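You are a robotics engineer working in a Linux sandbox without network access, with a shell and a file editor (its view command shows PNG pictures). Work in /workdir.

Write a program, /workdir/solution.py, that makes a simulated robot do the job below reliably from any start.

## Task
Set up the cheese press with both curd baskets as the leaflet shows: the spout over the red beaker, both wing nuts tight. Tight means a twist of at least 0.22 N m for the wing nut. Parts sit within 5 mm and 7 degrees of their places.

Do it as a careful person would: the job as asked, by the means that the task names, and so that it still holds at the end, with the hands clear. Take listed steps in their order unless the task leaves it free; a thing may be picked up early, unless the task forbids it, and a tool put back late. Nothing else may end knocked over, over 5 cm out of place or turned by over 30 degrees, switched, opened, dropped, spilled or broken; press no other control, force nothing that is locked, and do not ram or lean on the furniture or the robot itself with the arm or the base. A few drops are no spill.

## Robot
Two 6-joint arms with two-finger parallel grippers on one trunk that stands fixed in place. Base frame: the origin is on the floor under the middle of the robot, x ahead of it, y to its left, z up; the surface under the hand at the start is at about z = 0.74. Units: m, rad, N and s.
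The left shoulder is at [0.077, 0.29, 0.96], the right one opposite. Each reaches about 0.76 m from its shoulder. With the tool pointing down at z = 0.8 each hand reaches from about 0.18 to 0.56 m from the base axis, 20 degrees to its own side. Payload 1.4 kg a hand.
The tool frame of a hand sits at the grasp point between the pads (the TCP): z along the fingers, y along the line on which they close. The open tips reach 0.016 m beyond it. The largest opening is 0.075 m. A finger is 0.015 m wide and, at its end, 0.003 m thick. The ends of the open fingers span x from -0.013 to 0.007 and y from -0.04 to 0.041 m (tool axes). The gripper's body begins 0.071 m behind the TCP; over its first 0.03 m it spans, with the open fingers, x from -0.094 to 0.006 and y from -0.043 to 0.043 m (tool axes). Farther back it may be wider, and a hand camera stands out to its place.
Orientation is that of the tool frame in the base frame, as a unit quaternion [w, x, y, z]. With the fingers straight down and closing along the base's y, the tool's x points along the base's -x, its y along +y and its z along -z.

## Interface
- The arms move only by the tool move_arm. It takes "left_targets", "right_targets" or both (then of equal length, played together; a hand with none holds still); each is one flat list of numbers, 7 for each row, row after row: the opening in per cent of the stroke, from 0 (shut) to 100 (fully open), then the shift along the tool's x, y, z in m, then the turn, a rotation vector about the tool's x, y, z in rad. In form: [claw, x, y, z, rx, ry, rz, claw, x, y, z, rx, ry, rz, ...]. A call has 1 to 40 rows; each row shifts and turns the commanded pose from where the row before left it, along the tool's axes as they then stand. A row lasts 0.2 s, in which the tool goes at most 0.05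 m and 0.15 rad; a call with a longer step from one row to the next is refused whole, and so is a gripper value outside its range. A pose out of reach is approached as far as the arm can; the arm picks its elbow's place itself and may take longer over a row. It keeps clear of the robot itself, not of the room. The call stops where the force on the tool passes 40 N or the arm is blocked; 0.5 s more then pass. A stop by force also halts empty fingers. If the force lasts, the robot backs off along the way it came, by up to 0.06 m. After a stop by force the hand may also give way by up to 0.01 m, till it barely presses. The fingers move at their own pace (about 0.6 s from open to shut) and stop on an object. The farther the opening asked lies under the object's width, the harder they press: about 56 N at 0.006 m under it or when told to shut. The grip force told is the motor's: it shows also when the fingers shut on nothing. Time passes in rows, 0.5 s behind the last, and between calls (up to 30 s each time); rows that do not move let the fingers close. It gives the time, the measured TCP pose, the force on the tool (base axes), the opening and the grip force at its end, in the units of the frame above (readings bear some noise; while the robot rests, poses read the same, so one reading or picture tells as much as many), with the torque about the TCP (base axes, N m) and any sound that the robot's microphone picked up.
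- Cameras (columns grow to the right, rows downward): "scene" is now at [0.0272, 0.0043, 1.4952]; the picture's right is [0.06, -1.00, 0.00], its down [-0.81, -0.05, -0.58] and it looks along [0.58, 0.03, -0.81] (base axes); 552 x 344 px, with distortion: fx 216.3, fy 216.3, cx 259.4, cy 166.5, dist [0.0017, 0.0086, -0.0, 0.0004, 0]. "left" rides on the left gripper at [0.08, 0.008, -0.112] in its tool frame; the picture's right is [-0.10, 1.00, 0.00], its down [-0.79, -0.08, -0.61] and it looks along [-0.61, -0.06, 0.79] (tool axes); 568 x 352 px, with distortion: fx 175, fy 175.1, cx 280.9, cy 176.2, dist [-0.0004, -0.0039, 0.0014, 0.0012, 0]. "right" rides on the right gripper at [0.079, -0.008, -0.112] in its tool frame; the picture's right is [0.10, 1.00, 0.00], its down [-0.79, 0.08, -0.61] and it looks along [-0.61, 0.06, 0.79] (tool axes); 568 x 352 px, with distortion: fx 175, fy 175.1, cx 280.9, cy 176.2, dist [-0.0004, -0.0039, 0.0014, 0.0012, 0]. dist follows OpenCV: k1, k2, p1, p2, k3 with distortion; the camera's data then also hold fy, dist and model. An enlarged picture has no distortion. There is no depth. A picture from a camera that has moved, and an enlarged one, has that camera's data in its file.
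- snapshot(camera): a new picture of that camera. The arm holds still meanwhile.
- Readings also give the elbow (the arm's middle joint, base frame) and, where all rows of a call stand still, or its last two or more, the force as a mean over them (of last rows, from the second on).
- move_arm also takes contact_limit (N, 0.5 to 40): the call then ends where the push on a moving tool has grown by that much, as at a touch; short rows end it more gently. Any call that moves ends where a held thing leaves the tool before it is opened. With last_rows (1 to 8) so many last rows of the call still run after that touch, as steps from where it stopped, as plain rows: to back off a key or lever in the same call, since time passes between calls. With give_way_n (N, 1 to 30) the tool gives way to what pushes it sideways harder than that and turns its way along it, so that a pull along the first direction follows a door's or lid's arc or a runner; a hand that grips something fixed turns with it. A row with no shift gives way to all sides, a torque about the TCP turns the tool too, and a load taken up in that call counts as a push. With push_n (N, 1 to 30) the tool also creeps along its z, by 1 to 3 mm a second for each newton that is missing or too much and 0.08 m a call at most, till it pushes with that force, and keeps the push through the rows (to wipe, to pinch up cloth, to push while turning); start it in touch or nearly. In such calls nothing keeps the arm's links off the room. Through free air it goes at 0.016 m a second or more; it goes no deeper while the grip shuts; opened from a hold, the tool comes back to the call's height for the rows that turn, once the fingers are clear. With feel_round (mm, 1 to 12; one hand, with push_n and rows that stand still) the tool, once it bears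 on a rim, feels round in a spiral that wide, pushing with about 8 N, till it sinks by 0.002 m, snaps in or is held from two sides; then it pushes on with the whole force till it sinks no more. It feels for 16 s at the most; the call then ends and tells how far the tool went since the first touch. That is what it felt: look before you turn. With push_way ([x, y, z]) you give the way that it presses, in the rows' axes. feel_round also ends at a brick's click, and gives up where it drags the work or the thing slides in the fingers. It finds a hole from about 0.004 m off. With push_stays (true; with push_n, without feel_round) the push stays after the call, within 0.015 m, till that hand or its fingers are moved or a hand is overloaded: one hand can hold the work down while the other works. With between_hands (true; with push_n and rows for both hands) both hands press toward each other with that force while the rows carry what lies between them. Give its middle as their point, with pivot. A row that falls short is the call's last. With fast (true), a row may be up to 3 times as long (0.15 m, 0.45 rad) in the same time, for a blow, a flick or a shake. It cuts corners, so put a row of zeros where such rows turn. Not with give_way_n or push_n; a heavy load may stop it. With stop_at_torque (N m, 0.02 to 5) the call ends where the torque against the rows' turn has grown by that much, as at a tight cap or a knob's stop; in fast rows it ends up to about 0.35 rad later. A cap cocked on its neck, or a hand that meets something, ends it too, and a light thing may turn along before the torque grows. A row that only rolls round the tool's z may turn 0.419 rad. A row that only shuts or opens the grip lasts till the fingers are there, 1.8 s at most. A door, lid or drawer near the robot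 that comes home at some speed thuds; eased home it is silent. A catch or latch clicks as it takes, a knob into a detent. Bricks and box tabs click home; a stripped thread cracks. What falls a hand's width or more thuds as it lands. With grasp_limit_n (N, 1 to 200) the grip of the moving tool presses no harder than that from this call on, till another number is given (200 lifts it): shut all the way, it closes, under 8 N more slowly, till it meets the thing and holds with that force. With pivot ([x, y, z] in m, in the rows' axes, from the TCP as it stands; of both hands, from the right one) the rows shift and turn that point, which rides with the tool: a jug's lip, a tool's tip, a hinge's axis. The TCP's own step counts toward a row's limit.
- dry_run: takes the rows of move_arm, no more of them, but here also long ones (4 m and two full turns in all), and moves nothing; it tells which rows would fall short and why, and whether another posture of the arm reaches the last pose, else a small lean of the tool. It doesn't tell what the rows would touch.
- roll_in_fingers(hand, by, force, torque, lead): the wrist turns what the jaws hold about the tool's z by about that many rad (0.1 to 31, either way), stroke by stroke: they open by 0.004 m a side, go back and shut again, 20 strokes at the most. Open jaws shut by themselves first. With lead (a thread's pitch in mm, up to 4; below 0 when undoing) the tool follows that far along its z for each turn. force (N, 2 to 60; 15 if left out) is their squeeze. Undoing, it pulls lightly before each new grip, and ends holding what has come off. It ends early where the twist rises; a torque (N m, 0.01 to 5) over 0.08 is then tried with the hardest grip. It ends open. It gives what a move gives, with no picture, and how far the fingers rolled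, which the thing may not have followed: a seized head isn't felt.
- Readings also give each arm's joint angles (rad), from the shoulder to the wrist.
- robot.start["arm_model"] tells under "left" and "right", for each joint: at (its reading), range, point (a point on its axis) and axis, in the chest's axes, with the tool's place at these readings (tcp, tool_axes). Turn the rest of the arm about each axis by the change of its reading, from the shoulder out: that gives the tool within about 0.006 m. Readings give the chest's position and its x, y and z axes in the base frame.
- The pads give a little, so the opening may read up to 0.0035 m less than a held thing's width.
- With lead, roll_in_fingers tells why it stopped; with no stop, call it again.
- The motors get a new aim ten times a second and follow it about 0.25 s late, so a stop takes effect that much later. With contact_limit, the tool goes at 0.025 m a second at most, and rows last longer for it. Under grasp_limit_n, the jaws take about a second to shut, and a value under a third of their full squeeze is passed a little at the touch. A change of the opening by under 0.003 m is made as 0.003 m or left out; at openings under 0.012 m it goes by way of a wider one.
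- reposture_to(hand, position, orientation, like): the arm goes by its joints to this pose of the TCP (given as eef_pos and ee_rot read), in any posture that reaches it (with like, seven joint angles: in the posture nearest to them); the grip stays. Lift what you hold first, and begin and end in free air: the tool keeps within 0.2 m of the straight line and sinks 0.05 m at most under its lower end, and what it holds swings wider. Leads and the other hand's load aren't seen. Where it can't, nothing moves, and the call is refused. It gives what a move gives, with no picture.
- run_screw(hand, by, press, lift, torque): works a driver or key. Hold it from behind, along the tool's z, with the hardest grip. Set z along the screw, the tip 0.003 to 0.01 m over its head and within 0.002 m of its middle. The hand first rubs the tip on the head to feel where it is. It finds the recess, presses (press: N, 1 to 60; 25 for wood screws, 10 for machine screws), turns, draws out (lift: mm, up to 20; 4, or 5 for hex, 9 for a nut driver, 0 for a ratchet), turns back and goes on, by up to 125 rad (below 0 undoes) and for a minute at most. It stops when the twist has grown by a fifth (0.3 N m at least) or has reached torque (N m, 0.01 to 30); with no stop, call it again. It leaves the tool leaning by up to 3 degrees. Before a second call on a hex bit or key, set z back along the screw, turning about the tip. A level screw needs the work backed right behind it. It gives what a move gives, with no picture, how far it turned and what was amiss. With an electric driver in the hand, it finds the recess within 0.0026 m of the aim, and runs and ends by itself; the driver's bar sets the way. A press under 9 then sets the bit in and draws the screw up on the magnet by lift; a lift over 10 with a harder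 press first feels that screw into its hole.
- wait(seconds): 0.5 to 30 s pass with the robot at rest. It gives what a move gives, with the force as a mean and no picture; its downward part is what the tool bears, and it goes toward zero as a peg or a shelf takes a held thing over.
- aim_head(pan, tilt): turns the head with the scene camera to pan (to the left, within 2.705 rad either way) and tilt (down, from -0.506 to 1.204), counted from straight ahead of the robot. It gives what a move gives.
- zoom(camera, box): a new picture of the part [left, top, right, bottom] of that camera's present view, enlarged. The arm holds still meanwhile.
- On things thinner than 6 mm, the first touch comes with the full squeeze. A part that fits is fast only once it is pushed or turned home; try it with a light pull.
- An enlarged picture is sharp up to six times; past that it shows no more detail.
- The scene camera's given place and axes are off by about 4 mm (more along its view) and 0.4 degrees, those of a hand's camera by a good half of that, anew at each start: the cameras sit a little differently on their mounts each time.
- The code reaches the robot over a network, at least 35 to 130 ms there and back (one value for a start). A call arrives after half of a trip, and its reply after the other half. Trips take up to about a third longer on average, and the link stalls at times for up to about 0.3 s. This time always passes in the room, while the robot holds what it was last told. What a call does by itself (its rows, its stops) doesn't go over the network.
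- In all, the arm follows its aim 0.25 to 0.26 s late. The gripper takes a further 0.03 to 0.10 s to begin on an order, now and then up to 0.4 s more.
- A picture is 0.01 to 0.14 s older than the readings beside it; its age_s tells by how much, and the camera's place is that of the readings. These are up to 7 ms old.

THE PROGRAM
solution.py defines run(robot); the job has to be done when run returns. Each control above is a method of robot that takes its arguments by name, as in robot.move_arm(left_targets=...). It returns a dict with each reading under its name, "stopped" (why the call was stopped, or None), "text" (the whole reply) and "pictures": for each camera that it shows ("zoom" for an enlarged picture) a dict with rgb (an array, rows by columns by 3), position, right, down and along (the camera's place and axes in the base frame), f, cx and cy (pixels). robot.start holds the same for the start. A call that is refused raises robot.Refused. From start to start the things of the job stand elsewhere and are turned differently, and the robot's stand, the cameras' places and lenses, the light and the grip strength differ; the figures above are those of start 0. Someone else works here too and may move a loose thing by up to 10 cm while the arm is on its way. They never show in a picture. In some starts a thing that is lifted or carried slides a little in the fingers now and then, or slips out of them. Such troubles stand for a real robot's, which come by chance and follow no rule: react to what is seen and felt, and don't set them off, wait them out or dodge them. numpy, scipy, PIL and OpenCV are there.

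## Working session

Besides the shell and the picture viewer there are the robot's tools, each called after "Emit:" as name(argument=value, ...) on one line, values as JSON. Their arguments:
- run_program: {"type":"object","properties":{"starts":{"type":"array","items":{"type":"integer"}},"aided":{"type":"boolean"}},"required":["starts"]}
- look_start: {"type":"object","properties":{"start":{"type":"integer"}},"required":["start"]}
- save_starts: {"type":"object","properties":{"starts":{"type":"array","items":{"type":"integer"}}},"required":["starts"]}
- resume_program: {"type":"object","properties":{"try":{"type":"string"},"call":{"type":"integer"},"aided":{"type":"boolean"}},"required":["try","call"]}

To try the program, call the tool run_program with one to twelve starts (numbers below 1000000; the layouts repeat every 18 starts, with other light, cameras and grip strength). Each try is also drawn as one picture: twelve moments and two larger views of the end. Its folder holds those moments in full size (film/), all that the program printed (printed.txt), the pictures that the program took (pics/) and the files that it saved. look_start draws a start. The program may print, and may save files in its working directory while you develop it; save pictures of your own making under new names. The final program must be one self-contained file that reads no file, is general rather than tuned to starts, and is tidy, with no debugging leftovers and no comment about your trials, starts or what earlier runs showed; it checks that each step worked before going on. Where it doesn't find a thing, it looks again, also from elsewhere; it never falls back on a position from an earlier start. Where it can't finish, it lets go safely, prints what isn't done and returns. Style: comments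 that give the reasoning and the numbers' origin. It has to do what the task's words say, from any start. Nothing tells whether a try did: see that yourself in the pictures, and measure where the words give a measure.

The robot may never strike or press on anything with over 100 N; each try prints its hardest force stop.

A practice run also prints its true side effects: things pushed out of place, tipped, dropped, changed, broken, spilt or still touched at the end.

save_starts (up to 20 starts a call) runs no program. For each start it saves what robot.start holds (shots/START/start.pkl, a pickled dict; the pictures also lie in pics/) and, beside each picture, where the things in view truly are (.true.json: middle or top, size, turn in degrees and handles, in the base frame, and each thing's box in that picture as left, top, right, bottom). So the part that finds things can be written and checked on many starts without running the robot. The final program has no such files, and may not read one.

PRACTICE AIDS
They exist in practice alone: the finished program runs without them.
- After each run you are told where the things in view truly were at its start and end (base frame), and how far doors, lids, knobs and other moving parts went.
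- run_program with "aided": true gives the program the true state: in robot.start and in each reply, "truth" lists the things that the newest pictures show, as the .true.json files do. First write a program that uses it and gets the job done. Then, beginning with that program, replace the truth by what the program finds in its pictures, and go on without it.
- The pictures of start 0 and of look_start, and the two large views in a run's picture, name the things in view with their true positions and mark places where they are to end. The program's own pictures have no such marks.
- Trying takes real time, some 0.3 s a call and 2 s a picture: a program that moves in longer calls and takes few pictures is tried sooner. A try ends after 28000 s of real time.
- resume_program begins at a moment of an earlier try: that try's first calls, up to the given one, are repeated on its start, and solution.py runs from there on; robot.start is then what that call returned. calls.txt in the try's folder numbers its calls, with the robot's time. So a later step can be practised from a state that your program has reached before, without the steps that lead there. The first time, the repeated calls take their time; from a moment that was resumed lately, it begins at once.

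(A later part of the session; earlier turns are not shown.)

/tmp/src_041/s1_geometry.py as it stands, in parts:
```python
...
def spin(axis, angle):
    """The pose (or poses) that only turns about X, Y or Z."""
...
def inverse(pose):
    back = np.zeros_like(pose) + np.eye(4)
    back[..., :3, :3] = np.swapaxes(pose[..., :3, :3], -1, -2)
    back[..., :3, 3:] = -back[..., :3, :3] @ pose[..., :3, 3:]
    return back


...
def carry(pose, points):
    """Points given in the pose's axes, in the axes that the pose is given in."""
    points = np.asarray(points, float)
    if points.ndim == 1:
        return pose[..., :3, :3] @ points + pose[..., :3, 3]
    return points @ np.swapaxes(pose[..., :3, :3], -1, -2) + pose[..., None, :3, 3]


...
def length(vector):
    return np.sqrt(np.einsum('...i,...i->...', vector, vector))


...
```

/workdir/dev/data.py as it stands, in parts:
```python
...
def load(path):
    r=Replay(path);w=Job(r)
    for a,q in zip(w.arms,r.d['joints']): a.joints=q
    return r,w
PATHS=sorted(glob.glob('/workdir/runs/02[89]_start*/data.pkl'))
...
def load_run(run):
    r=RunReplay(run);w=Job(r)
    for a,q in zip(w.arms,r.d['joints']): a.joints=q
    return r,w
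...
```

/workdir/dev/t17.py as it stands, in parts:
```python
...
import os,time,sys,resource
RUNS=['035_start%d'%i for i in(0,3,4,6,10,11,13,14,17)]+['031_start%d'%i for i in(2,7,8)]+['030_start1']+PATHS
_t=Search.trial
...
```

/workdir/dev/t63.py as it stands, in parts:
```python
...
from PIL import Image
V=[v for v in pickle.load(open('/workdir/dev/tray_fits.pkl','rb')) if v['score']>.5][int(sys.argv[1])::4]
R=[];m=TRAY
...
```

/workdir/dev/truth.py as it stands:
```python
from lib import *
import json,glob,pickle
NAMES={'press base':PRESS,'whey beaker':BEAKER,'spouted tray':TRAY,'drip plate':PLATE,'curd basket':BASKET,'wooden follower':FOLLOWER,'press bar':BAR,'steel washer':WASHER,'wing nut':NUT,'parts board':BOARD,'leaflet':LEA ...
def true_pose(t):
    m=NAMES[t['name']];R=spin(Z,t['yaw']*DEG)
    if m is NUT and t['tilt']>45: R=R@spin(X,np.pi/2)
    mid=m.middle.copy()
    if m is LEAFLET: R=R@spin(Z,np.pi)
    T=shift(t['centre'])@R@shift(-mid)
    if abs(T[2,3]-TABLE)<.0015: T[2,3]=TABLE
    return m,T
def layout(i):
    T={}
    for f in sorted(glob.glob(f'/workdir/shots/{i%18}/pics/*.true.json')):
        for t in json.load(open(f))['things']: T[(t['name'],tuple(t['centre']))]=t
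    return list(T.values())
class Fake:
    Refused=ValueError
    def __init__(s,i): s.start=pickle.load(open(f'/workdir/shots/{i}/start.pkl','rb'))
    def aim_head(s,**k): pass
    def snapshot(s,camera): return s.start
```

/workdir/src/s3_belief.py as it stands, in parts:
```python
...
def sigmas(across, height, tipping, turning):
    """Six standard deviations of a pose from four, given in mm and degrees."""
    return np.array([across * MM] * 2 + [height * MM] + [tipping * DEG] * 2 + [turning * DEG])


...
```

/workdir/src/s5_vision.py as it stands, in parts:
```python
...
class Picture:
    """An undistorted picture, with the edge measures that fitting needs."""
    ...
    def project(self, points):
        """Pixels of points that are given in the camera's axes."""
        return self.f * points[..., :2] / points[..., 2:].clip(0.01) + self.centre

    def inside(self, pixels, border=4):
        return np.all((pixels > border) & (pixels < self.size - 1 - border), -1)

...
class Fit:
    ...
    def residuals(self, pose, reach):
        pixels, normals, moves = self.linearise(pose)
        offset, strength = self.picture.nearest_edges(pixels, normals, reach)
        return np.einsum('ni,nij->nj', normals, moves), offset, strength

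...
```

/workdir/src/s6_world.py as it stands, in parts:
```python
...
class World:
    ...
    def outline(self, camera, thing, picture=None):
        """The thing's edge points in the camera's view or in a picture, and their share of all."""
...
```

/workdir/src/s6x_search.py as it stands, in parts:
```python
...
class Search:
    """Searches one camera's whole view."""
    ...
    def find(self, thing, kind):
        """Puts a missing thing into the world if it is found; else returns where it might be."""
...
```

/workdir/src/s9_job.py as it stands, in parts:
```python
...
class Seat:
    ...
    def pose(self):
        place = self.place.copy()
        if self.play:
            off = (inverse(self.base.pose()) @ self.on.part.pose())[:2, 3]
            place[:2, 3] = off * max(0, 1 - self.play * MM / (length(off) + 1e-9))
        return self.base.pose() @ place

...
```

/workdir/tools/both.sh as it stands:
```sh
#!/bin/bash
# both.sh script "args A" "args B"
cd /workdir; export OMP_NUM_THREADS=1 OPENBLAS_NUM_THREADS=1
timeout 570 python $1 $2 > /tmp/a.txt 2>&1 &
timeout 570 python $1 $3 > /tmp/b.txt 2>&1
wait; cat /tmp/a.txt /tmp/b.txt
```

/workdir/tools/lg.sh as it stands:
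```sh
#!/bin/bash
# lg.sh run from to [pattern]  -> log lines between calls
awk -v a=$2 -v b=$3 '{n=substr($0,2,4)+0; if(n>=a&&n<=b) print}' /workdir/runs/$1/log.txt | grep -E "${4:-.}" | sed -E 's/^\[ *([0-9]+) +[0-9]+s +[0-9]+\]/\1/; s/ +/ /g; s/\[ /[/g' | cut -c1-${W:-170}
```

Emit:
run_program(starts=[120,121,124,129,131,123,115,126,128,118], aided=true)

```text
start 120: the program ran to its end; ended at 1979 s after 1852 calls; force stops 0; side effects: none; picture: runs/053_start120/film.png
truly, at the start (base frame, m): press base middle [0.469, 0.103, 0.851], turned -9.0 degrees; whey beaker middle [0.266, 0.124, 0.756], turned 55.0 degrees; spouted tray middle [0.323, -0.116, 0.749], turned -92.0 degrees; drip plate middle [0.541, -0.119, 0.752], turned -90.0 degrees; curd basket middle [0.355, 0.326, 0.766], turned 96.0 degrees; wooden follower middle [0.291, 0.499, 0.756], turned -62.0 degrees; curd basket middle [0.483, 0.357, 0.766], turned -107.0 degrees; wooden follower middle [0.46, 0.566, 0.756], turned 50.0 degrees; press bar middle [0.425, -0.275, 0.749], turned -1.0 degrees; steel washer middle [0.42, -0.218, 0.757], turned -90.0 degrees; steel washer middle [0.467, -0.218, 0.757], turned -90.0 degrees; wing nut middle [0.481, -0.404, 0.748], turned -131.0 degrees; wing nut middle [0.288, -0.351, 0.748], turned 44.0 degrees; parts board middle [0.395, -0.218, 0.748], turned -90.0 degrees
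truly, at the end (base frame, m): press base middle [0.469, 0.103, 0.851], turned -9.0 degrees; whey beaker middle [0.461, 0.046, 0.779], turned 15.0 degrees; spouted tray middle [0.472, 0.115, 0.807], turned -10.0 degrees; drip plate middle [0.473, 0.127, 0.866], turned -91.0 degrees; curd basket middle [0.474, 0.127, 0.827], turned 113.0 degrees; wooden follower middle [0.473, 0.126, 0.845], turned -111.0 degrees; curd basket middle [0.473, 0.126, 0.891], turned -133.0 degrees; wooden follower middle [0.474, 0.125, 0.909], turned 0.0 degrees; press bar middle [0.474, 0.126, 0.934], turned -10.0 degrees; steel washer middle [0.56, 0.113, 0.944], turned -40.0 degrees; steel washer middle [0.386, 0.141, 0.943], turned -110.0 degrees; wing nut middle [0.56, 0.113, 0.956], turned -129.0 degrees; wing nut middle [0.387, 0.141, 0.956], turned -75.0 degrees
The press is set up.

start 121: the program ran to its end; ended at 2221 s after 2047 calls; force stops 0; side effects: none; picture: runs/053_start121/film.png
truly, at the start (base frame, m): press base middle [0.535, 0.074, 0.851], turned 0.0 degrees; whey beaker middle [0.336, -0.101, 0.756], turned 20.0 degrees; spouted tray middle [0.455, -0.156, 0.749], turned 102.0 degrees; drip plate middle [0.682, -0.137, 0.752], turned 129.0 degrees; curd basket middle [0.412, 0.261, 0.766], turned 156.0 degrees; wooden follower middle [0.42, 0.398, 0.756], turned 160.0 degrees; curd basket middle [0.683, 0.29, 0.766], turned -97.0 degrees; wooden follower middle [0.664, 0.454, 0.756], turned 7.0 degrees; press bar middle [0.447, -0.475, 0.749], turned 176.0 degrees; steel washer middle [0.502, -0.269, 0.757], turned -91.0 degrees; steel washer middle [0.549, -0.27, 0.757], turned -91.0 degrees; wing nut middle [0.68, -0.313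, 0.748], turned 103.0 degrees; wing nut middle [0.332, -0.276, 0.748], turned -112.0 degrees; parts board middle [0.477, -0.269, 0.748], turned -91.0 degrees
truly, at the end (base frame, m): press base middle [0.504, 0.076, 0.851], turned -6.0 degrees; whey beaker middle [0.497, 0.018, 0.779], turned -16.0 degrees; spouted tray middle [0.506, 0.09, 0.807], turned -6.0 degrees; drip plate middle [0.507, 0.098, 0.866], turned 154.0 degrees; curd basket middle [0.508, 0.098, 0.827], turned 146.0 degrees; wooden follower middle [0.506, 0.098, 0.845], turned 163.0 degrees; curd basket middle [0.507, 0.097, 0.891], turned -126.0 degrees; wooden follower middle [0.508, 0.097, 0.909], turned -31.0 degrees; press bar middle [0.507, 0.099, 0.934], turned 174.0 degrees; steel washer middle [0.594, 0.09, 0.944], turned 12.0 degrees; steel washer middle [0.419, 0.109, 0.943], turned -118.0 degrees; wing nut middle [0.419, 0.109, 0.956], turned -129.0 degrees; wing nut middle [0.594, 0.091, 0.956], turned 52.0 degrees
Trouble: the tray is not where it was.
Trouble: the left arm finds no free way.
The press is set up.

start 124: the program ran to its end; ended at 1786 s after 1671 calls; force stops 0; side effects: none; picture: runs/053_start124/film.png
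truly, at the start (base frame, m): press base middle [0.495, 0.032, 0.851], turned 4.0 degrees; whey beaker middle [0.286, 0.049, 0.756], turned -23.0 degrees; spouted tray middle [0.303, -0.157, 0.749], turned -84.0 degrees; drip plate middle [0.459, -0.155, 0.752], turned -177.0 degrees; curd basket middle [0.304, 0.227, 0.766], turned -7.0 degrees; wooden follower middle [0.359, 0.384, 0.756], turned -135.0 degrees; curd basket middle [0.426, 0.245, 0.766], turned -92.0 degrees; wooden follower middle [0.565, 0.255, 0.756], turned 6.0 degrees; press bar middle [0.382, -0.427, 0.749], turned 23.0 degrees; steel washer middle [0.425, -0.289, 0.757], turned -71.0 degrees; steel washer middle [0.469, -0.273, 0.757], turned -71.0 degrees; wing nut middle [0.609, -0.236, 0.748], turned 96.0 degrees; wing nut middle [0.259, -0.319, 0.748], turned 27.0 degrees; parts board middle [0.401, -0.297, 0.748], turned -71.0 degrees
truly, at the end (base frame, m): press base middle [0.466, 0.038, 0.851], turned -4.0 degrees; whey beaker middle [0.462, -0.022, 0.779], turned -17.0 degrees; spouted tray middle [0.466, 0.051, 0.806], turned -4.0 degrees; drip plate middle [0.467, 0.059, 0.867], turned -136.0 degrees; curd basket middle [0.468, 0.059, 0.891], turned 80.0 degrees; wooden follower middle [0.467, 0.06, 0.845], turned -109.0 degrees; curd basket middle [0.468, 0.061, 0.827], turned -71.0 degrees; wooden follower middle [0.468, 0.059, 0.909], turned -28.0 degrees; press bar middle [0.469, 0.061, 0.934], turned -4.0 degrees; steel washer middle [0.555, 0.055, 0.944], turned 12.0 degrees; steel washer middle [0.379, 0.068, 0.944], turned 23.0 degrees; wing nut middle [0.38, 0.068, 0.956], turned -119.0 degrees; wing nut middle [0.555, 0.056, 0.957], turned -169.0 degrees
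The press is set up.

start 129: the program ran to its end; ended at 1865 s after 1601 calls; force stops 0; side effects: none; picture: runs/053_start129/film.png
truly, at the start (base frame, m): press base middle [0.505, 0.175, 0.851], turned 89.0 degrees; whey beaker middle [0.309, 0.168, 0.756], turned -13.0 degrees; spouted tray middle [0.344, -0.066, 0.749], turned -85.0 degrees; drip plate middle [0.575, -0.042, 0.752], turned -128.0 degrees; curd basket middle [0.325, 0.278, 0.766], turned 147.0 degrees; wooden follower middle [0.311, 0.425, 0.756], turned 173.0 degrees; curd basket middle [0.46, 0.368, 0.766], turned -91.0 degrees; wooden follower middle [0.511, 0.544, 0.756], turned -16.0 degrees; press bar middle [0.433, -0.304, 0.749], turned -157.0 degrees; steel washer middle [0.456, -0.187, 0.757], turned -99.0 degrees; steel washer middle [0.502, -0.194, 0.757], turned -99.0 degrees; wing nut middle [0.298, -0.193, 0.748], turned -86.0 degrees; wing nut middle [0.607, -0.166, 0.748], turned -25.0 degrees; parts board middle [0.431, -0.183, 0.748], turned -99.0 degrees
truly, at the end (base frame, m): press base middle [0.505, 0.175, 0.851], turned 90.0 degrees; whey beaker middle [0.565, 0.175, 0.779], turned 86.0 degrees; spouted tray middle [0.493, 0.176, 0.806], turned 90.0 degrees; drip plate middle [0.482, 0.176, 0.867], turned -119.0 degrees; curd basket middle [0.482, 0.175, 0.891], turned 82.0 degrees; wooden follower middle [0.481, 0.176, 0.845], turned 93.0 degrees; curd basket middle [0.481, 0.175, 0.827], turned -155.0 degrees; wooden follower middle [0.483, 0.175, 0.909], turned -57.0 degrees; press bar middle [0.482, 0.175, 0.934], turned 90.0 degrees; steel washer middle [0.483, 0.263, 0.944], turned 37.0 degrees; steel washer middle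 [0.48, 0.087, 0.944], turned -121.0 degrees; wing nut middle [0.481, 0.087, 0.956], turned -130.0 degrees; wing nut middle [0.482, 0.263, 0.957], turned 111.0 degrees
Trouble: the fingers met something on their way round the bar.
Trouble: the left arm was stopped in row 1 (left hand): the held thing left the tool; the commanded pose is now the measured one.
The press is set up.

start 131: the program ran to its end; ended at 2091 s after 2009 calls; force stops 0; side effects: none; picture: runs/053_start131/film.png
truly, at the start (base frame, m): press base middle [0.444, 0.059, 0.851], turned 89.0 degrees; whey beaker middle [0.593, 0.113, 0.756], turned -152.0 degrees; spouted tray middle [0.404, -0.16, 0.749], turned -87.0 degrees; drip plate middle [0.638, -0.062, 0.752], turned -112.0 degrees; curd basket middle [0.41, 0.289, 0.766], turned -93.0 degrees; wooden follower middle [0.431, 0.435, 0.756], turned 109.0 degrees; curd basket middle [0.566, 0.293, 0.766], turned -111.0 degrees; wooden follower middle [0.673, 0.436, 0.756], turned 65.0 degrees; press bar middle [0.485, -0.335, 0.749], turned 3.0 degrees; steel washer middle [0.484, -0.269, 0.757], turned -90.0 degrees; steel washer middle [0.531, -0.269, 0.757], turned -90.0 degrees; wing nut middle [0.574, -0.205, 0.748], turned -151.0 degrees; wing nut middle [0.624, -0.271, 0.748], turned -153.0 degrees; parts board middle [0.459, -0.269, 0.748], turned -90.0 degrees
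truly, at the end (base frame, m): press base middle [0.444, 0.059, 0.851], turned 89.0 degrees; spouted tray middle [0.431, 0.058, 0.807], turned 89.0 degrees; drip plate middle [0.421, 0.059, 0.866], turned -94.0 degrees; curd basket middle [0.42, 0.06, 0.827], turned -150.0 degrees; wooden follower middle [0.42, 0.059, 0.845], turned 68.0 degrees; curd basket middle [0.421, 0.06, 0.891], turned -166.0 degrees; wooden follower middle [0.421, 0.06, 0.909], turned 34.0 degrees; press bar middle [0.42, 0.059, 0.934], turned 89.0 degrees; steel washer middle [0.422, 0.148, 0.944], turned 26.0 degrees; steel washer middle [0.419, -0.029, 0.943], turned -125.0 degrees; wing nut middle [0.421, 0.147, 0.956], turned 104.0 degrees; wing nut middle [0.418, -0.029, 0.956], turned -99.0 degrees
Trouble: the wing nut does not stay in its place.
The press is set up.

start 123: the program ran to its end; ended at 1866 s after 1568 calls; force stops 0; side effects: none; picture: runs/053_start123/film.png
truly, at the start (base frame, m): press base middle [0.465, 0.16, 0.851], turned -88.0 degrees; whey beaker middle [0.286, 0.47, 0.756], turned -174.0 degrees; spouted tray middle [0.347, -0.063, 0.749], turned -100.0 degrees; drip plate middle [0.625, -0.057, 0.752], turned -98.0 degrees; curd basket middle [0.387, 0.359, 0.766], turned -100.0 degrees; wooden follower middle [0.29, 0.579, 0.756], turned 70.0 degrees; curd basket middle [0.511, 0.386, 0.766], turned -177.0 degrees; wooden follower middle [0.5, 0.589, 0.756], turned -18.0 degrees; press bar middle [0.537, -0.318, 0.749], turned -104.0 degrees; steel washer middle [0.364, -0.176, 0.757], turned -81.0 degrees; steel washer middle [0.411, -0.169, 0.757], turned -81.0 degrees; wing nut middle [0.47, -0.046, 0.748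], turned 108.0 degrees; wing nut middle [0.279, 0.069, 0.748], turned -25.0 degrees; parts board middle [0.34, -0.18, 0.748], turned -81.0 degrees
truly, at the end (base frame, m): press base middle [0.466, 0.161, 0.851], turned -88.0 degrees; whey beaker middle [0.407, 0.16, 0.779], turned 99.0 degrees; spouted tray middle [0.479, 0.162, 0.807], turned -88.0 degrees; drip plate middle [0.491, 0.16, 0.866], turned -91.0 degrees; curd basket middle [0.491, 0.162, 0.827], turned -144.0 degrees; wooden follower middle [0.49, 0.162, 0.845], turned 1.0 degrees; curd basket middle [0.491, 0.163, 0.891], turned 81.0 degrees; wooden follower middle [0.49, 0.162, 0.909], turned -66.0 degrees; press bar middle [0.489, 0.163, 0.934], turned -88.0 degrees; steel washer middle [0.486, 0.25, 0.943], turned -53.0 degrees; steel washer middle [0.493, 0.075, 0.944], turned -29.0 degrees; wing nut middle [0.486, 0.25, 0.956], turned -112.0 degrees; wing nut middle [0.493, 0.074, 0.956], turned 122.0 degrees
Trouble: the left arm was stopped in row 4 (left hand): the held thing left the tool; the commanded pose is now the measured one.
Trouble: the wing nut has slid too far in the fingers.
The press is set up.

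start 115: the program ran to its end; ended at 2456 s after 2281 calls; force stops 0; side effects: none; picture: runs/053_start115/film.png
truly, at the start (base frame, m): press base middle [0.526, 0.05, 0.851], turned -90.0 degrees; whey beaker middle [0.341, 0.142, 0.756], turned 155.0 degrees; spouted tray middle [0.42, -0.151, 0.749], turned -86.0 degrees; drip plate middle [0.647, -0.155, 0.752], turned 84.0 degrees; curd basket middle [0.385, 0.316, 0.766], turned 2.0 degrees; wooden follower middle [0.382, 0.474, 0.756], turned -30.0 degrees; curd basket middle [0.596, 0.243, 0.766], turned -159.0 degrees; wooden follower middle [0.623, 0.407, 0.756], turned 83.0 degrees; press bar middle [0.493, -0.438, 0.749], turned -62.0 degrees; steel washer middle [0.468, -0.254, 0.757], turned -89.0 degrees; steel washer middle [0.515, -0.253, 0.757], turned -89.0 degrees; wing nut middle [0.545, -0.126, 0.748], turned 120.0 degrees; wing nut middle [0.352, -0.35, 0.748], turned 38.0 degrees; parts board middle [0.443, -0.255, 0.748], turned -89.0 degrees
truly, at the end (base frame, m): press base middle [0.506, 0.04, 0.851], turned -102.0 degrees; whey beaker middle [0.448, 0.052, 0.779], turned -137.0 degrees; spouted tray middle [0.52, 0.039, 0.807], turned -101.0 degrees; drip plate middle [0.53, 0.034, 0.866], turned 96.0 degrees; curd basket middle [0.53, 0.036, 0.827], turned -120.0 degrees; wooden follower middle [0.53, 0.034, 0.845], turned -42.0 degrees; curd basket middle [0.531, 0.034, 0.891], turned -149.0 degrees; wooden follower middle [0.531, 0.033, 0.909], turned 41.0 degrees; press bar middle [0.531, 0.036, 0.934], turned 78.0 degrees; steel washer middle [0.513, -0.051, 0.943], turned -130.0 degrees; steel washer middle [0.548, 0.121, 0.944],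 turned 15.0 degrees; wing nut middle [0.512, -0.051, 0.956], turned -178.0 degrees; wing nut middle [0.547, 0.122, 0.956], turned 22.0 degrees
Trouble: the right arm was stopped in row 4 (right hand): the held thing left the tool; the commanded pose is now the measured one.
Trouble: the right arm was stopped in row 6 (right hand): the held thing left the tool; the commanded pose is now the measured one.
Trouble: the fingers missed the wing nut.
Trouble: the fingers missed the wing nut.
The press is set up.

start 126: the program ran to its end; ended at 2139 s after 1980 calls; force stops 0; side effects: none; picture: runs/053_start126/film.png
truly, at the start (base frame, m): press base middle [0.414, 0.154, 0.851], turned 92.0 degrees; whey beaker middle [0.192, 0.127, 0.756], turned -53.0 degrees; spouted tray middle [0.246, -0.07, 0.749], turned -87.0 degrees; drip plate middle [0.447, -0.055, 0.752], turned -87.0 degrees; curd basket middle [0.268, 0.376, 0.766], turned 147.0 degrees; wooden follower middle [0.269, 0.523, 0.756], turned 83.0 degrees; curd basket middle [0.433, 0.396, 0.766], turned 158.0 degrees; wooden follower middle [0.464, 0.53, 0.756], turned 156.0 degrees; press bar middle [0.336, -0.304, 0.749], turned 12.0 degrees; steel washer middle [0.341, -0.194, 0.757], turned -102.0 degrees; steel washer middle [0.387, -0.204, 0.757], turned -102.0 degrees; wing nut middle [0.536, -0.1, 0.748], turned 101.0 degrees; wing nut middle [0.232, -0.171, 0.756], turned 33.0 degrees; parts board middle [0.317, -0.189, 0.748], turned -102.0 degrees; leaflet middle [0.727, 0.244, 0.873], turned -107.0 degrees
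truly, at the end (base frame, m): press base middle [0.433, 0.122, 0.851], turned 102.0 degrees; whey beaker middle [0.49, 0.133, 0.779], turned -99.0 degrees; spouted tray middle [0.246, -0.07, 0.749], turned -87.0 degrees; drip plate middle [0.405, -0.088, 0.752], turned -81.0 degrees; curd basket middle [0.268, 0.376, 0.766], turned 147.0 degrees; wooden follower middle [0.269, 0.523, 0.756], turned 83.0 degrees; curd basket middle [0.433, 0.396, 0.766], turned 158.0 degrees; wooden follower middle [0.464, 0.53, 0.756], turned 156.0 degrees; press bar middle [0.336, -0.304, 0.749], turned 12.0 degrees; steel washer middle [0.341, -0.194, 0.757], turned -102.0 degrees; steel washer middle [0.387, -0.204, 0.757], turned -102.0 degrees; wing nut middle [0.536, -0.1, 0.748], turned 101.0 degrees; wing nut middle [0.232, -0.171, 0.756], turned 33.0 degrees
Trouble: something holds the left hand back.
Trouble: something holds the left hand back.
Trouble: the tray does not go into its place.
Trouble: something holds the left hand back.
Trouble: the tray does not go into its place.
Trouble: the tray does not go into its place.
Trouble: the tray does not go into its place.
Trouble: the tray does not go into its place.
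Trouble: the tray does not go into its place.
Trouble: the right arm was stopped in row 1 (right hand): the held thing left the tool; the commanded pose is now the measured one.
Given up: ten tries have failed.
Not done: the tray is not in place; the basket is not in place; the follower is not in place; the drip plate is not in place; the basket is not in place; the follower is not in place; the bar is not in place; the washer is not in place; the washer is not in place; the wing nut is not in place; the wing nut is not in place; the wing nuts are not tight.

start 128: the program ran to its end; ended at 1840 s after 1650 calls; force stops 0; side effects: none; picture: runs/053_start128/film.png
truly, at the start (base frame, m): press base middle [0.368, 0.137, 0.851], turned 178.0 degrees; whey beaker middle [0.335, 0.47, 0.756], turned 92.0 degrees; spouted tray middle [0.24, -0.052, 0.749], turned -98.0 degrees; drip plate middle [0.421, -0.04, 0.752], turned -86.0 degrees; curd basket middle [0.361, 0.315, 0.766], turned 88.0 degrees; wooden follower middle [0.247, 0.615, 0.756], turned -179.0 degrees; curd basket middle [0.463, 0.475, 0.766], turned -121.0 degrees; wooden follower middle [0.514, 0.318, 0.756], turned -112.0 degrees; press bar middle [0.425, -0.355, 0.749], turned 6.0 degrees; steel washer middle [0.373, -0.194, 0.757], turned -92.0 degrees; steel washer middle [0.42, -0.195, 0.757], turned -92.0 degrees; wing nut middle [0.187, 0.05, 0.748], turned 147.0 degrees; wing nut middle [0.591, -0.121, 0.748], turned -75.0 degrees; parts board middle [0.348, -0.193, 0.748], turned -92.0 degrees; leaflet middle [0.706, 0.182, 0.873], turned -93.0 degrees
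truly, at the end (base frame, m): press base middle [0.367, 0.139, 0.851], turned 178.0 degrees; whey beaker middle [0.37, 0.198, 0.779], turned 50.0 degrees; spouted tray middle [0.368, 0.127, 0.807], turned 178.0 degrees; drip plate middle [0.365, 0.114, 0.866], turned -140.0 degrees; curd basket middle [0.367, 0.115, 0.827], turned -71.0 degrees; wooden follower middle [0.366, 0.114, 0.845], turned 69.0 degrees; curd basket middle [0.367, 0.115, 0.891], turned -179.0 degrees; wooden follower middle [0.368, 0.115, 0.909], turned 156.0 degrees; press bar middle [0.368, 0.115, 0.934], turned -2.0 degrees; steel washer middle [0.455, 0.111, 0.944], turned -54.0 degrees; steel washer middle [0.278, 0.119, 0.943], turned -104.0 degrees; wing nut middle [0.455, 0.112, 0.956], turned -121.0 degrees; wing nut middle [0.279, 0.118, 0.956], turned -103.0 degrees
Trouble: the left arm was stopped in row 1 (left hand): the held thing left the tool; the commanded pose is now the measured one.
Trouble: the right arm was stopped in row 6 (right hand): the held thing left the tool; the commanded pose is now the measured one.
The press is set up.

start 118: the program ran to its end; ended at 1551 s after 1553 calls; force stops 0; side effects: none; picture: runs/053_start118/film.png
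truly, at the start (base frame, m): press base middle [0.331, 0.072, 0.851], turned -88.0 degrees; whey beaker middle [0.506, 0.132, 0.756], turned -121.0 degrees; spouted tray middle [0.229, -0.134, 0.749], turned -105.0 degrees; drip plate middle [0.536, -0.047, 0.752], turned -83.0 degrees; curd basket middle [0.253, 0.281, 0.766], turned 4.0 degrees; wooden follower middle [0.288, 0.457, 0.756], turned -136.0 degrees; curd basket middle [0.471, 0.31, 0.766], turned 65.0 degrees; wooden follower middle [0.526, 0.464, 0.756], turned 173.0 degrees; press bar middle [0.404, -0.439, 0.749], turned 138.0 degrees; steel washer middle [0.452, -0.165, 0.757], turned -84.0 degrees; steel washer middle [0.498, -0.16, 0.757], turned -84.0 degrees; wing nut middle [0.18, 0.112, 0.748], turned 65.0 degrees; wing nut middle [0.431, -0.292, 0.748], turned 162.0 degrees; parts board middle [0.427, -0.168, 0.748], turned -84.0 degrees; leaflet middle [0.725, 0.17, 0.873], turned -86.0 degrees
truly, at the end (base frame, m): press base middle [0.268, 0.06, 0.851], turned -61.0 degrees; whey beaker middle [0.216, 0.029, 0.779], turned -152.0 degrees; spouted tray middle [0.228, -0.137, 0.749], turned -105.0 degrees; drip plate middle [0.494, 0.12, 0.752], turned -100.0 degrees; curd basket middle [0.253, 0.281, 0.766], turned 4.0 degrees; wooden follower middle [0.288, 0.457, 0.756], turned -136.0 degrees; curd basket middle [0.471, 0.31, 0.766], turned 65.0 degrees; wooden follower middle [0.526, 0.464, 0.756], turned 173.0 degrees; press bar middle [0.404, -0.439, 0.749], turned 138.0 degrees; steel washer middle [0.452, -0.165, 0.757], turned -84.0 degrees; steel washer middle [0.498, -0.16, 0.757], turned -84.0 degrees; wing nut middle [0.384, 0.249, 0.748], turned 18.0 degrees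; wing nut middle [0.431, -0.292, 0.748], turned 162.0 degrees
Trouble: the tray does not go into its place.
Trouble: the tray does not go into its place.
Trouble: the tray has slid too far in the fingers.
Trouble: the tray has slid too far in the fingers.
Trouble: the tray does not go into its place.
Trouble: the tray does not go into its place.
Trouble: the right arm cannot reach that far.
Trouble: the left arm cannot reach that far.
Trouble: the tray does not go into its place.
Trouble: the tray is not seen in the hand.
Given up: ten tries have failed.
Not done: the tray is not in place; the basket is not in place; the follower is not in place; the drip plate is not in place; the basket is not in place; the follower is not in place; the bar is not in place; the washer is not in place; the washer is not in place; the wing nut is not in place; the wing nut is not in place; the wing nuts are not tight.
```

```bash
cd /workdir; for s in 126 118; do W=175 tools/lg.sh 053_start$s 0 210 "find .* (tray|drip)|match .* (tray|drip)|peek|SPOUT|move tray|TROUBLE" | head -12; echo; done; grep -h "STACK" runs/053_start121/log.txt runs/053_start124/log.txt | sed -E 's/^\[[^]]*\] STACK//' | awk '$1=="follower"||$1=="pull"||$1=="bar"||$1=="screw"' | uniq -f1 | cut -c1-150
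```

```text
36 find scene tray [0.45 -0.066 0.74 ] tilt 1 | est-true [213.1 -1.4 0.1] true [0.246, -0.07, 0.749] tilt 0 yaw -87.0
40 find scene drip plate MISSING [[1.061, 0.632, 0.75], [1.067, -0.033, 0.75], [0.836, 0.979, 0.75], [0.682, 0.979, 0.75]]
83 find scene drip plate MISSING [[1.056, 0.632, 0.75], [1.061, -0.044, 0.75], [0.588, -0.726, 0.75], [0.588, -0.555, 0.75]]
83 >> peek drip plate
88 find left drip plate MISSING []
103 find left drip plate MISSING [[0.28, -0.357, 0.75]]
115 find right drip plate MISSING [[0.258, -0.049, 0.75], [0.187, -0.016, 0.75], [0.599, 0.06, 0.75], [0.39, -0.319, 0.75]]
123 find right drip plate [0.256 -0.078 0.74 ] tilt 1 | est-true [-191. -23.3 0.2] true [0.447, -0.055, 0.752] tilt 0 yaw -87.0
128 match right drip plate 1 poses True tilt 1 | est-true [-193.6 -24.4 -3.3] true [0.447, -0.055, 0.752] tilt 0 yaw -87.0
158 >> peek beaker

34 find scene tray MISSING [[0.536, -0.039, 0.744], [0.252, -0.155, 0.744], [0.601, -0.084, 0.744], [0.194, -0.103, 0.744]]
87 find scene tray MISSING [[0.536, -0.039, 0.744], [0.259, -0.155, 0.744], [0.601, -0.084, 0.744], [0.194, -0.11, 0.744]]
87 >> peek tray
96 find right tray MISSING [[0.524, 0.737, 0.744], [0.653, 0.717, 0.744], [0.756, 0.698, 0.744], [0.233, -0.116, 0.744]]
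106 find left tray [0.528 -0.05 0.74 ] tilt 0 | est-true [302.3 74.2 -0. ] true [0.229, -0.134, 0.749] tilt 0 yaw -105.0
110 find left drip plate MISSING [[0.231, -0.148, 0.75], [0.412, -0.539, 0.75], [0.72, -0.517, 0.75], [0.654, -0.522, 0.75]]
112 match left tray 1 poses True tilt 1 | est-true [309.4 72.4 6. ] true [0.229, -0.134, 0.749] tilt 0 yaw -105.0
123 find scene drip plate [0.236 -0.139 0.74 ] tilt 0 | est-true [-300.1 -92.4 0.3] true [0.536, -0.047, 0.752] tilt 0 yaw -83.0
136 >> peek wing nut

 follower | bea 1.0,-0.3 tra 0.0,0.4/0 bas 0.0,-2.0 fol -1.0,-1.0
 follower | bea 1.0,-0.3 tra 0.0,0.4/0 bas 0.0,-2.0 fol -1.0,-1.0 pla -1.0,0.0 bas 0.0,-2.0 fol 0.0,-1.0
 pull | bea -0.9,0.3 tra 0.5,0.5/-0 bas 0.7,-1.8 fol -0.3,-1.9 pla -0.4,-0.9 bas -0.2,-2.9 fol 0.8,-2.8
 bar | bea -0.9,0.3 tra 0.5,0.5/-0 bas 0.7,-1.8 fol -0.3,-1.9 pla 0.7,-1.8 bas -0.2,-2.9 fol 1.8,-2.7
 screw | bea 0.1,0.4 tra 0.5,0.5/-0 bas 1.7,-1.7 fol -0.3,-1.9 pla 0.7,-1.8 bas 0.8,-2.8 fol 1.8,-2.7
 screw | bea -0.9,0.3 tra 0.5,0.5/-0 bas 1.7,-1.7 fol -0.3,-1.9 pla 0.7,-1.8 bas 0.8,-2.8 fol 1.8,-2.7
 follower | bea -0.2,-1.4 tra -1.1,-0.5/0 bas -0.4,-0.9 fol -0.5,-1.9
 follower | bea -0.2,-1.4 tra -1.1,-0.5/0 bas -0.4,-0.9 fol -0.5,-1.9 pla -0.5,-1.9 bas -0.5,-1.9 fol -0.5,-2.9
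 pull | bea 0.1,-1.4 tra 0.4,0.4/-1 bas 0.8,-0.9 fol -0.1,-3.0 pla -0.1,-3.0 bas -0.1,-3.0 fol 0.9,-2.9
 bar | bea 0.1,-1.4 tra 0.4,0.4/-1 bas 0.8,-0.9 fol -0.2,-2.0 pla -0.2,-2.0 bas 0.8,-1.9 fol 0.9,-2.9
 screw | bea 0.1,-1.4 tra 0.4,0.4/-1 bas 0.8,-0.9 fol 0.8,-1.9 pla 0.8,-1.9 bas 0.8,-1.9 fol 0.8,-1.9
 screw | bea 0.2,-1.4 tra -0.9,-0.6/-0 bas 0.4,-0.9 fol -0.5,-2.0 pla -0.5,-2.0 bas 0.5,-2.9 fol 0.5,-2.9
 screw | bea 0.2,-1.4 tra -0.9,-0.6/-0 bas 0.4,-0.9 fol -0.5,-2.0 pla -0.5,-3.0 bas 0.5,-2.9 fol 0.5,-2.9
```

```bash
cd /workdir; cat > dev/t64.py <<'EOF'
import sys
from data import *
from PIL import Image
def spout(f):
    _,o,s=f.residuals(f.pose,3);k=f.edges>2
    return (s*np.exp(-.5*(o/f.blur)**2))[k].mean() if k.any() else np.nan,k.sum()
RUNS=['035_start%d'%i for i in(0,3,4,6,10,11,13,14,17)]+['031_start%d'%i for i in(2,7,8)]+['030_start1']+PATHS
_t=Search.trial
def trial(s,th,kind,pic,pose):
    r=_t(s,th,kind,pic,pose)
    if r[3] and th.model is TRAY: s.trials.append((r[0],r[3].score,s.camera.pose()@r[3].pose,*spout(r[3])))
    return r
Search.trial=trial
half=int(sys.argv[1]);out=[]
for p in RUNS[half::2]:
    r,w=load(p) if p.endswith('pkl') else load_run(p);s=Search(w,w.scene,3);s.trials=[]
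    for th in list(w.missing)[:5]: s.find(th,KINDS[th.model])
    T=[true_pose(t)[1] for t in r.d['truth'] if NAMES[t['name']] is TRAY][0]
    ok=lambda P:length(gap(T,P)[:3])<.02 and length(gap(T,P)[3:])<.06
    g=[t for t in s.trials if ok(t[2])];b=[t for t in s.trials if not ok(t[2]) and t[1]>.4 and t[4]>5]
    f=lambda ts:'%.2f/%d'%max((t[3],t[4]) for t in ts) if ts else '-'
    out.append(p.split('start')[1].split('/')[0]+':'+f(g)+'|'+f(b))
print('search real|phantom',' '.join(out))
R=[]
for v in [v for v in pickle.load(open('/workdir/dev/tray_fits.pkl','rb')) if v['score']>.5][half::2]:
    pic=Picture(None,np.array(Image.open(v['file']).convert('RGB')),v['f'],v['centre']);row=[v['cam']=='scene']
    for y in (0,8,70):
        T=v['pose']@spin(Z,y*DEG);o=TRAY.outline(inverse(T)[:3,3],pic.f);ok=pic.inside(pic.project(carry(T,o[0])))
        f=Fit(pic,T,np.diag(sigmas(.5,.5,.5,1.5)**2),[p[ok][::ok.sum()//500+1] for p in o],TRAY.rough);row+=[*spout(f),f.score]
    R.append(row)
R=np.array(R)
for sc in(0,1):
    q=R[R[:,0]==sc];print('scene' if sc else 'hand',len(q),'real',np.nanpercentile(q[:,1],[0,5,20,50]).round(2),'n',np.percentile(q[:,2],[0,50]),'8deg',np.nanpercentile(q[:,4],[50,90,100]).round(2),'70deg',np.nanpercentile(q[:,7],[50,90,100]).round(2))
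EOF
tools/both.sh dev/t64.py 0 1
```

```text
search real|phantom 0:0.32/81|0.23/62 4:0.58/103|0.30/91 10:-|0.31/96 13:0.67/63|0.28/60 17:0.66/83|0.29/92 7:0.54/96|0.20/71 1:0.61/92|0.29/96 19:0.57/98|0.29/96 23:0.54/96|0.21/68 28:-|0.33/96 32:0.55/106|0.30/83
hand 72 real [0.16 0.64 0.69 0.73] n [36.  65.5] 8deg [0.29 0.38 0.81] 70deg [0.22 0.32 0.35]
scene 29 real [0.06 0.49 0.62 0.67] n [69. 96.] 8deg [0.33 0.44 0.73] 70deg [0.19 0.28 0.32]
search real|phantom 3:0.57/103|0.25/90 6:0.53/104|0.26/101 11:0.54/104|0.30/91 14:0.56/117|0.30/89 2:0.33/110|0.27/76 8:0.59/132|0.24/99 18:0.39/78|0.26/85 20:0.35/86|0.30/60 26:0.55/146|0.25/108 31:0.74/69|0.23/87 35:0.67/81|0.34/91
hand 75 real [0.17 0.55 0.67 0.72] n [44. 69.] 8deg [0.28 0.35 0.48] 70deg [0.21 0.28 0.32]
scene 25 real [0.52 0.59 0.63 0.67] n [70. 99.] 8deg [0.34 0.45 0.63] 70deg [0.18 0.24 0.31]
```

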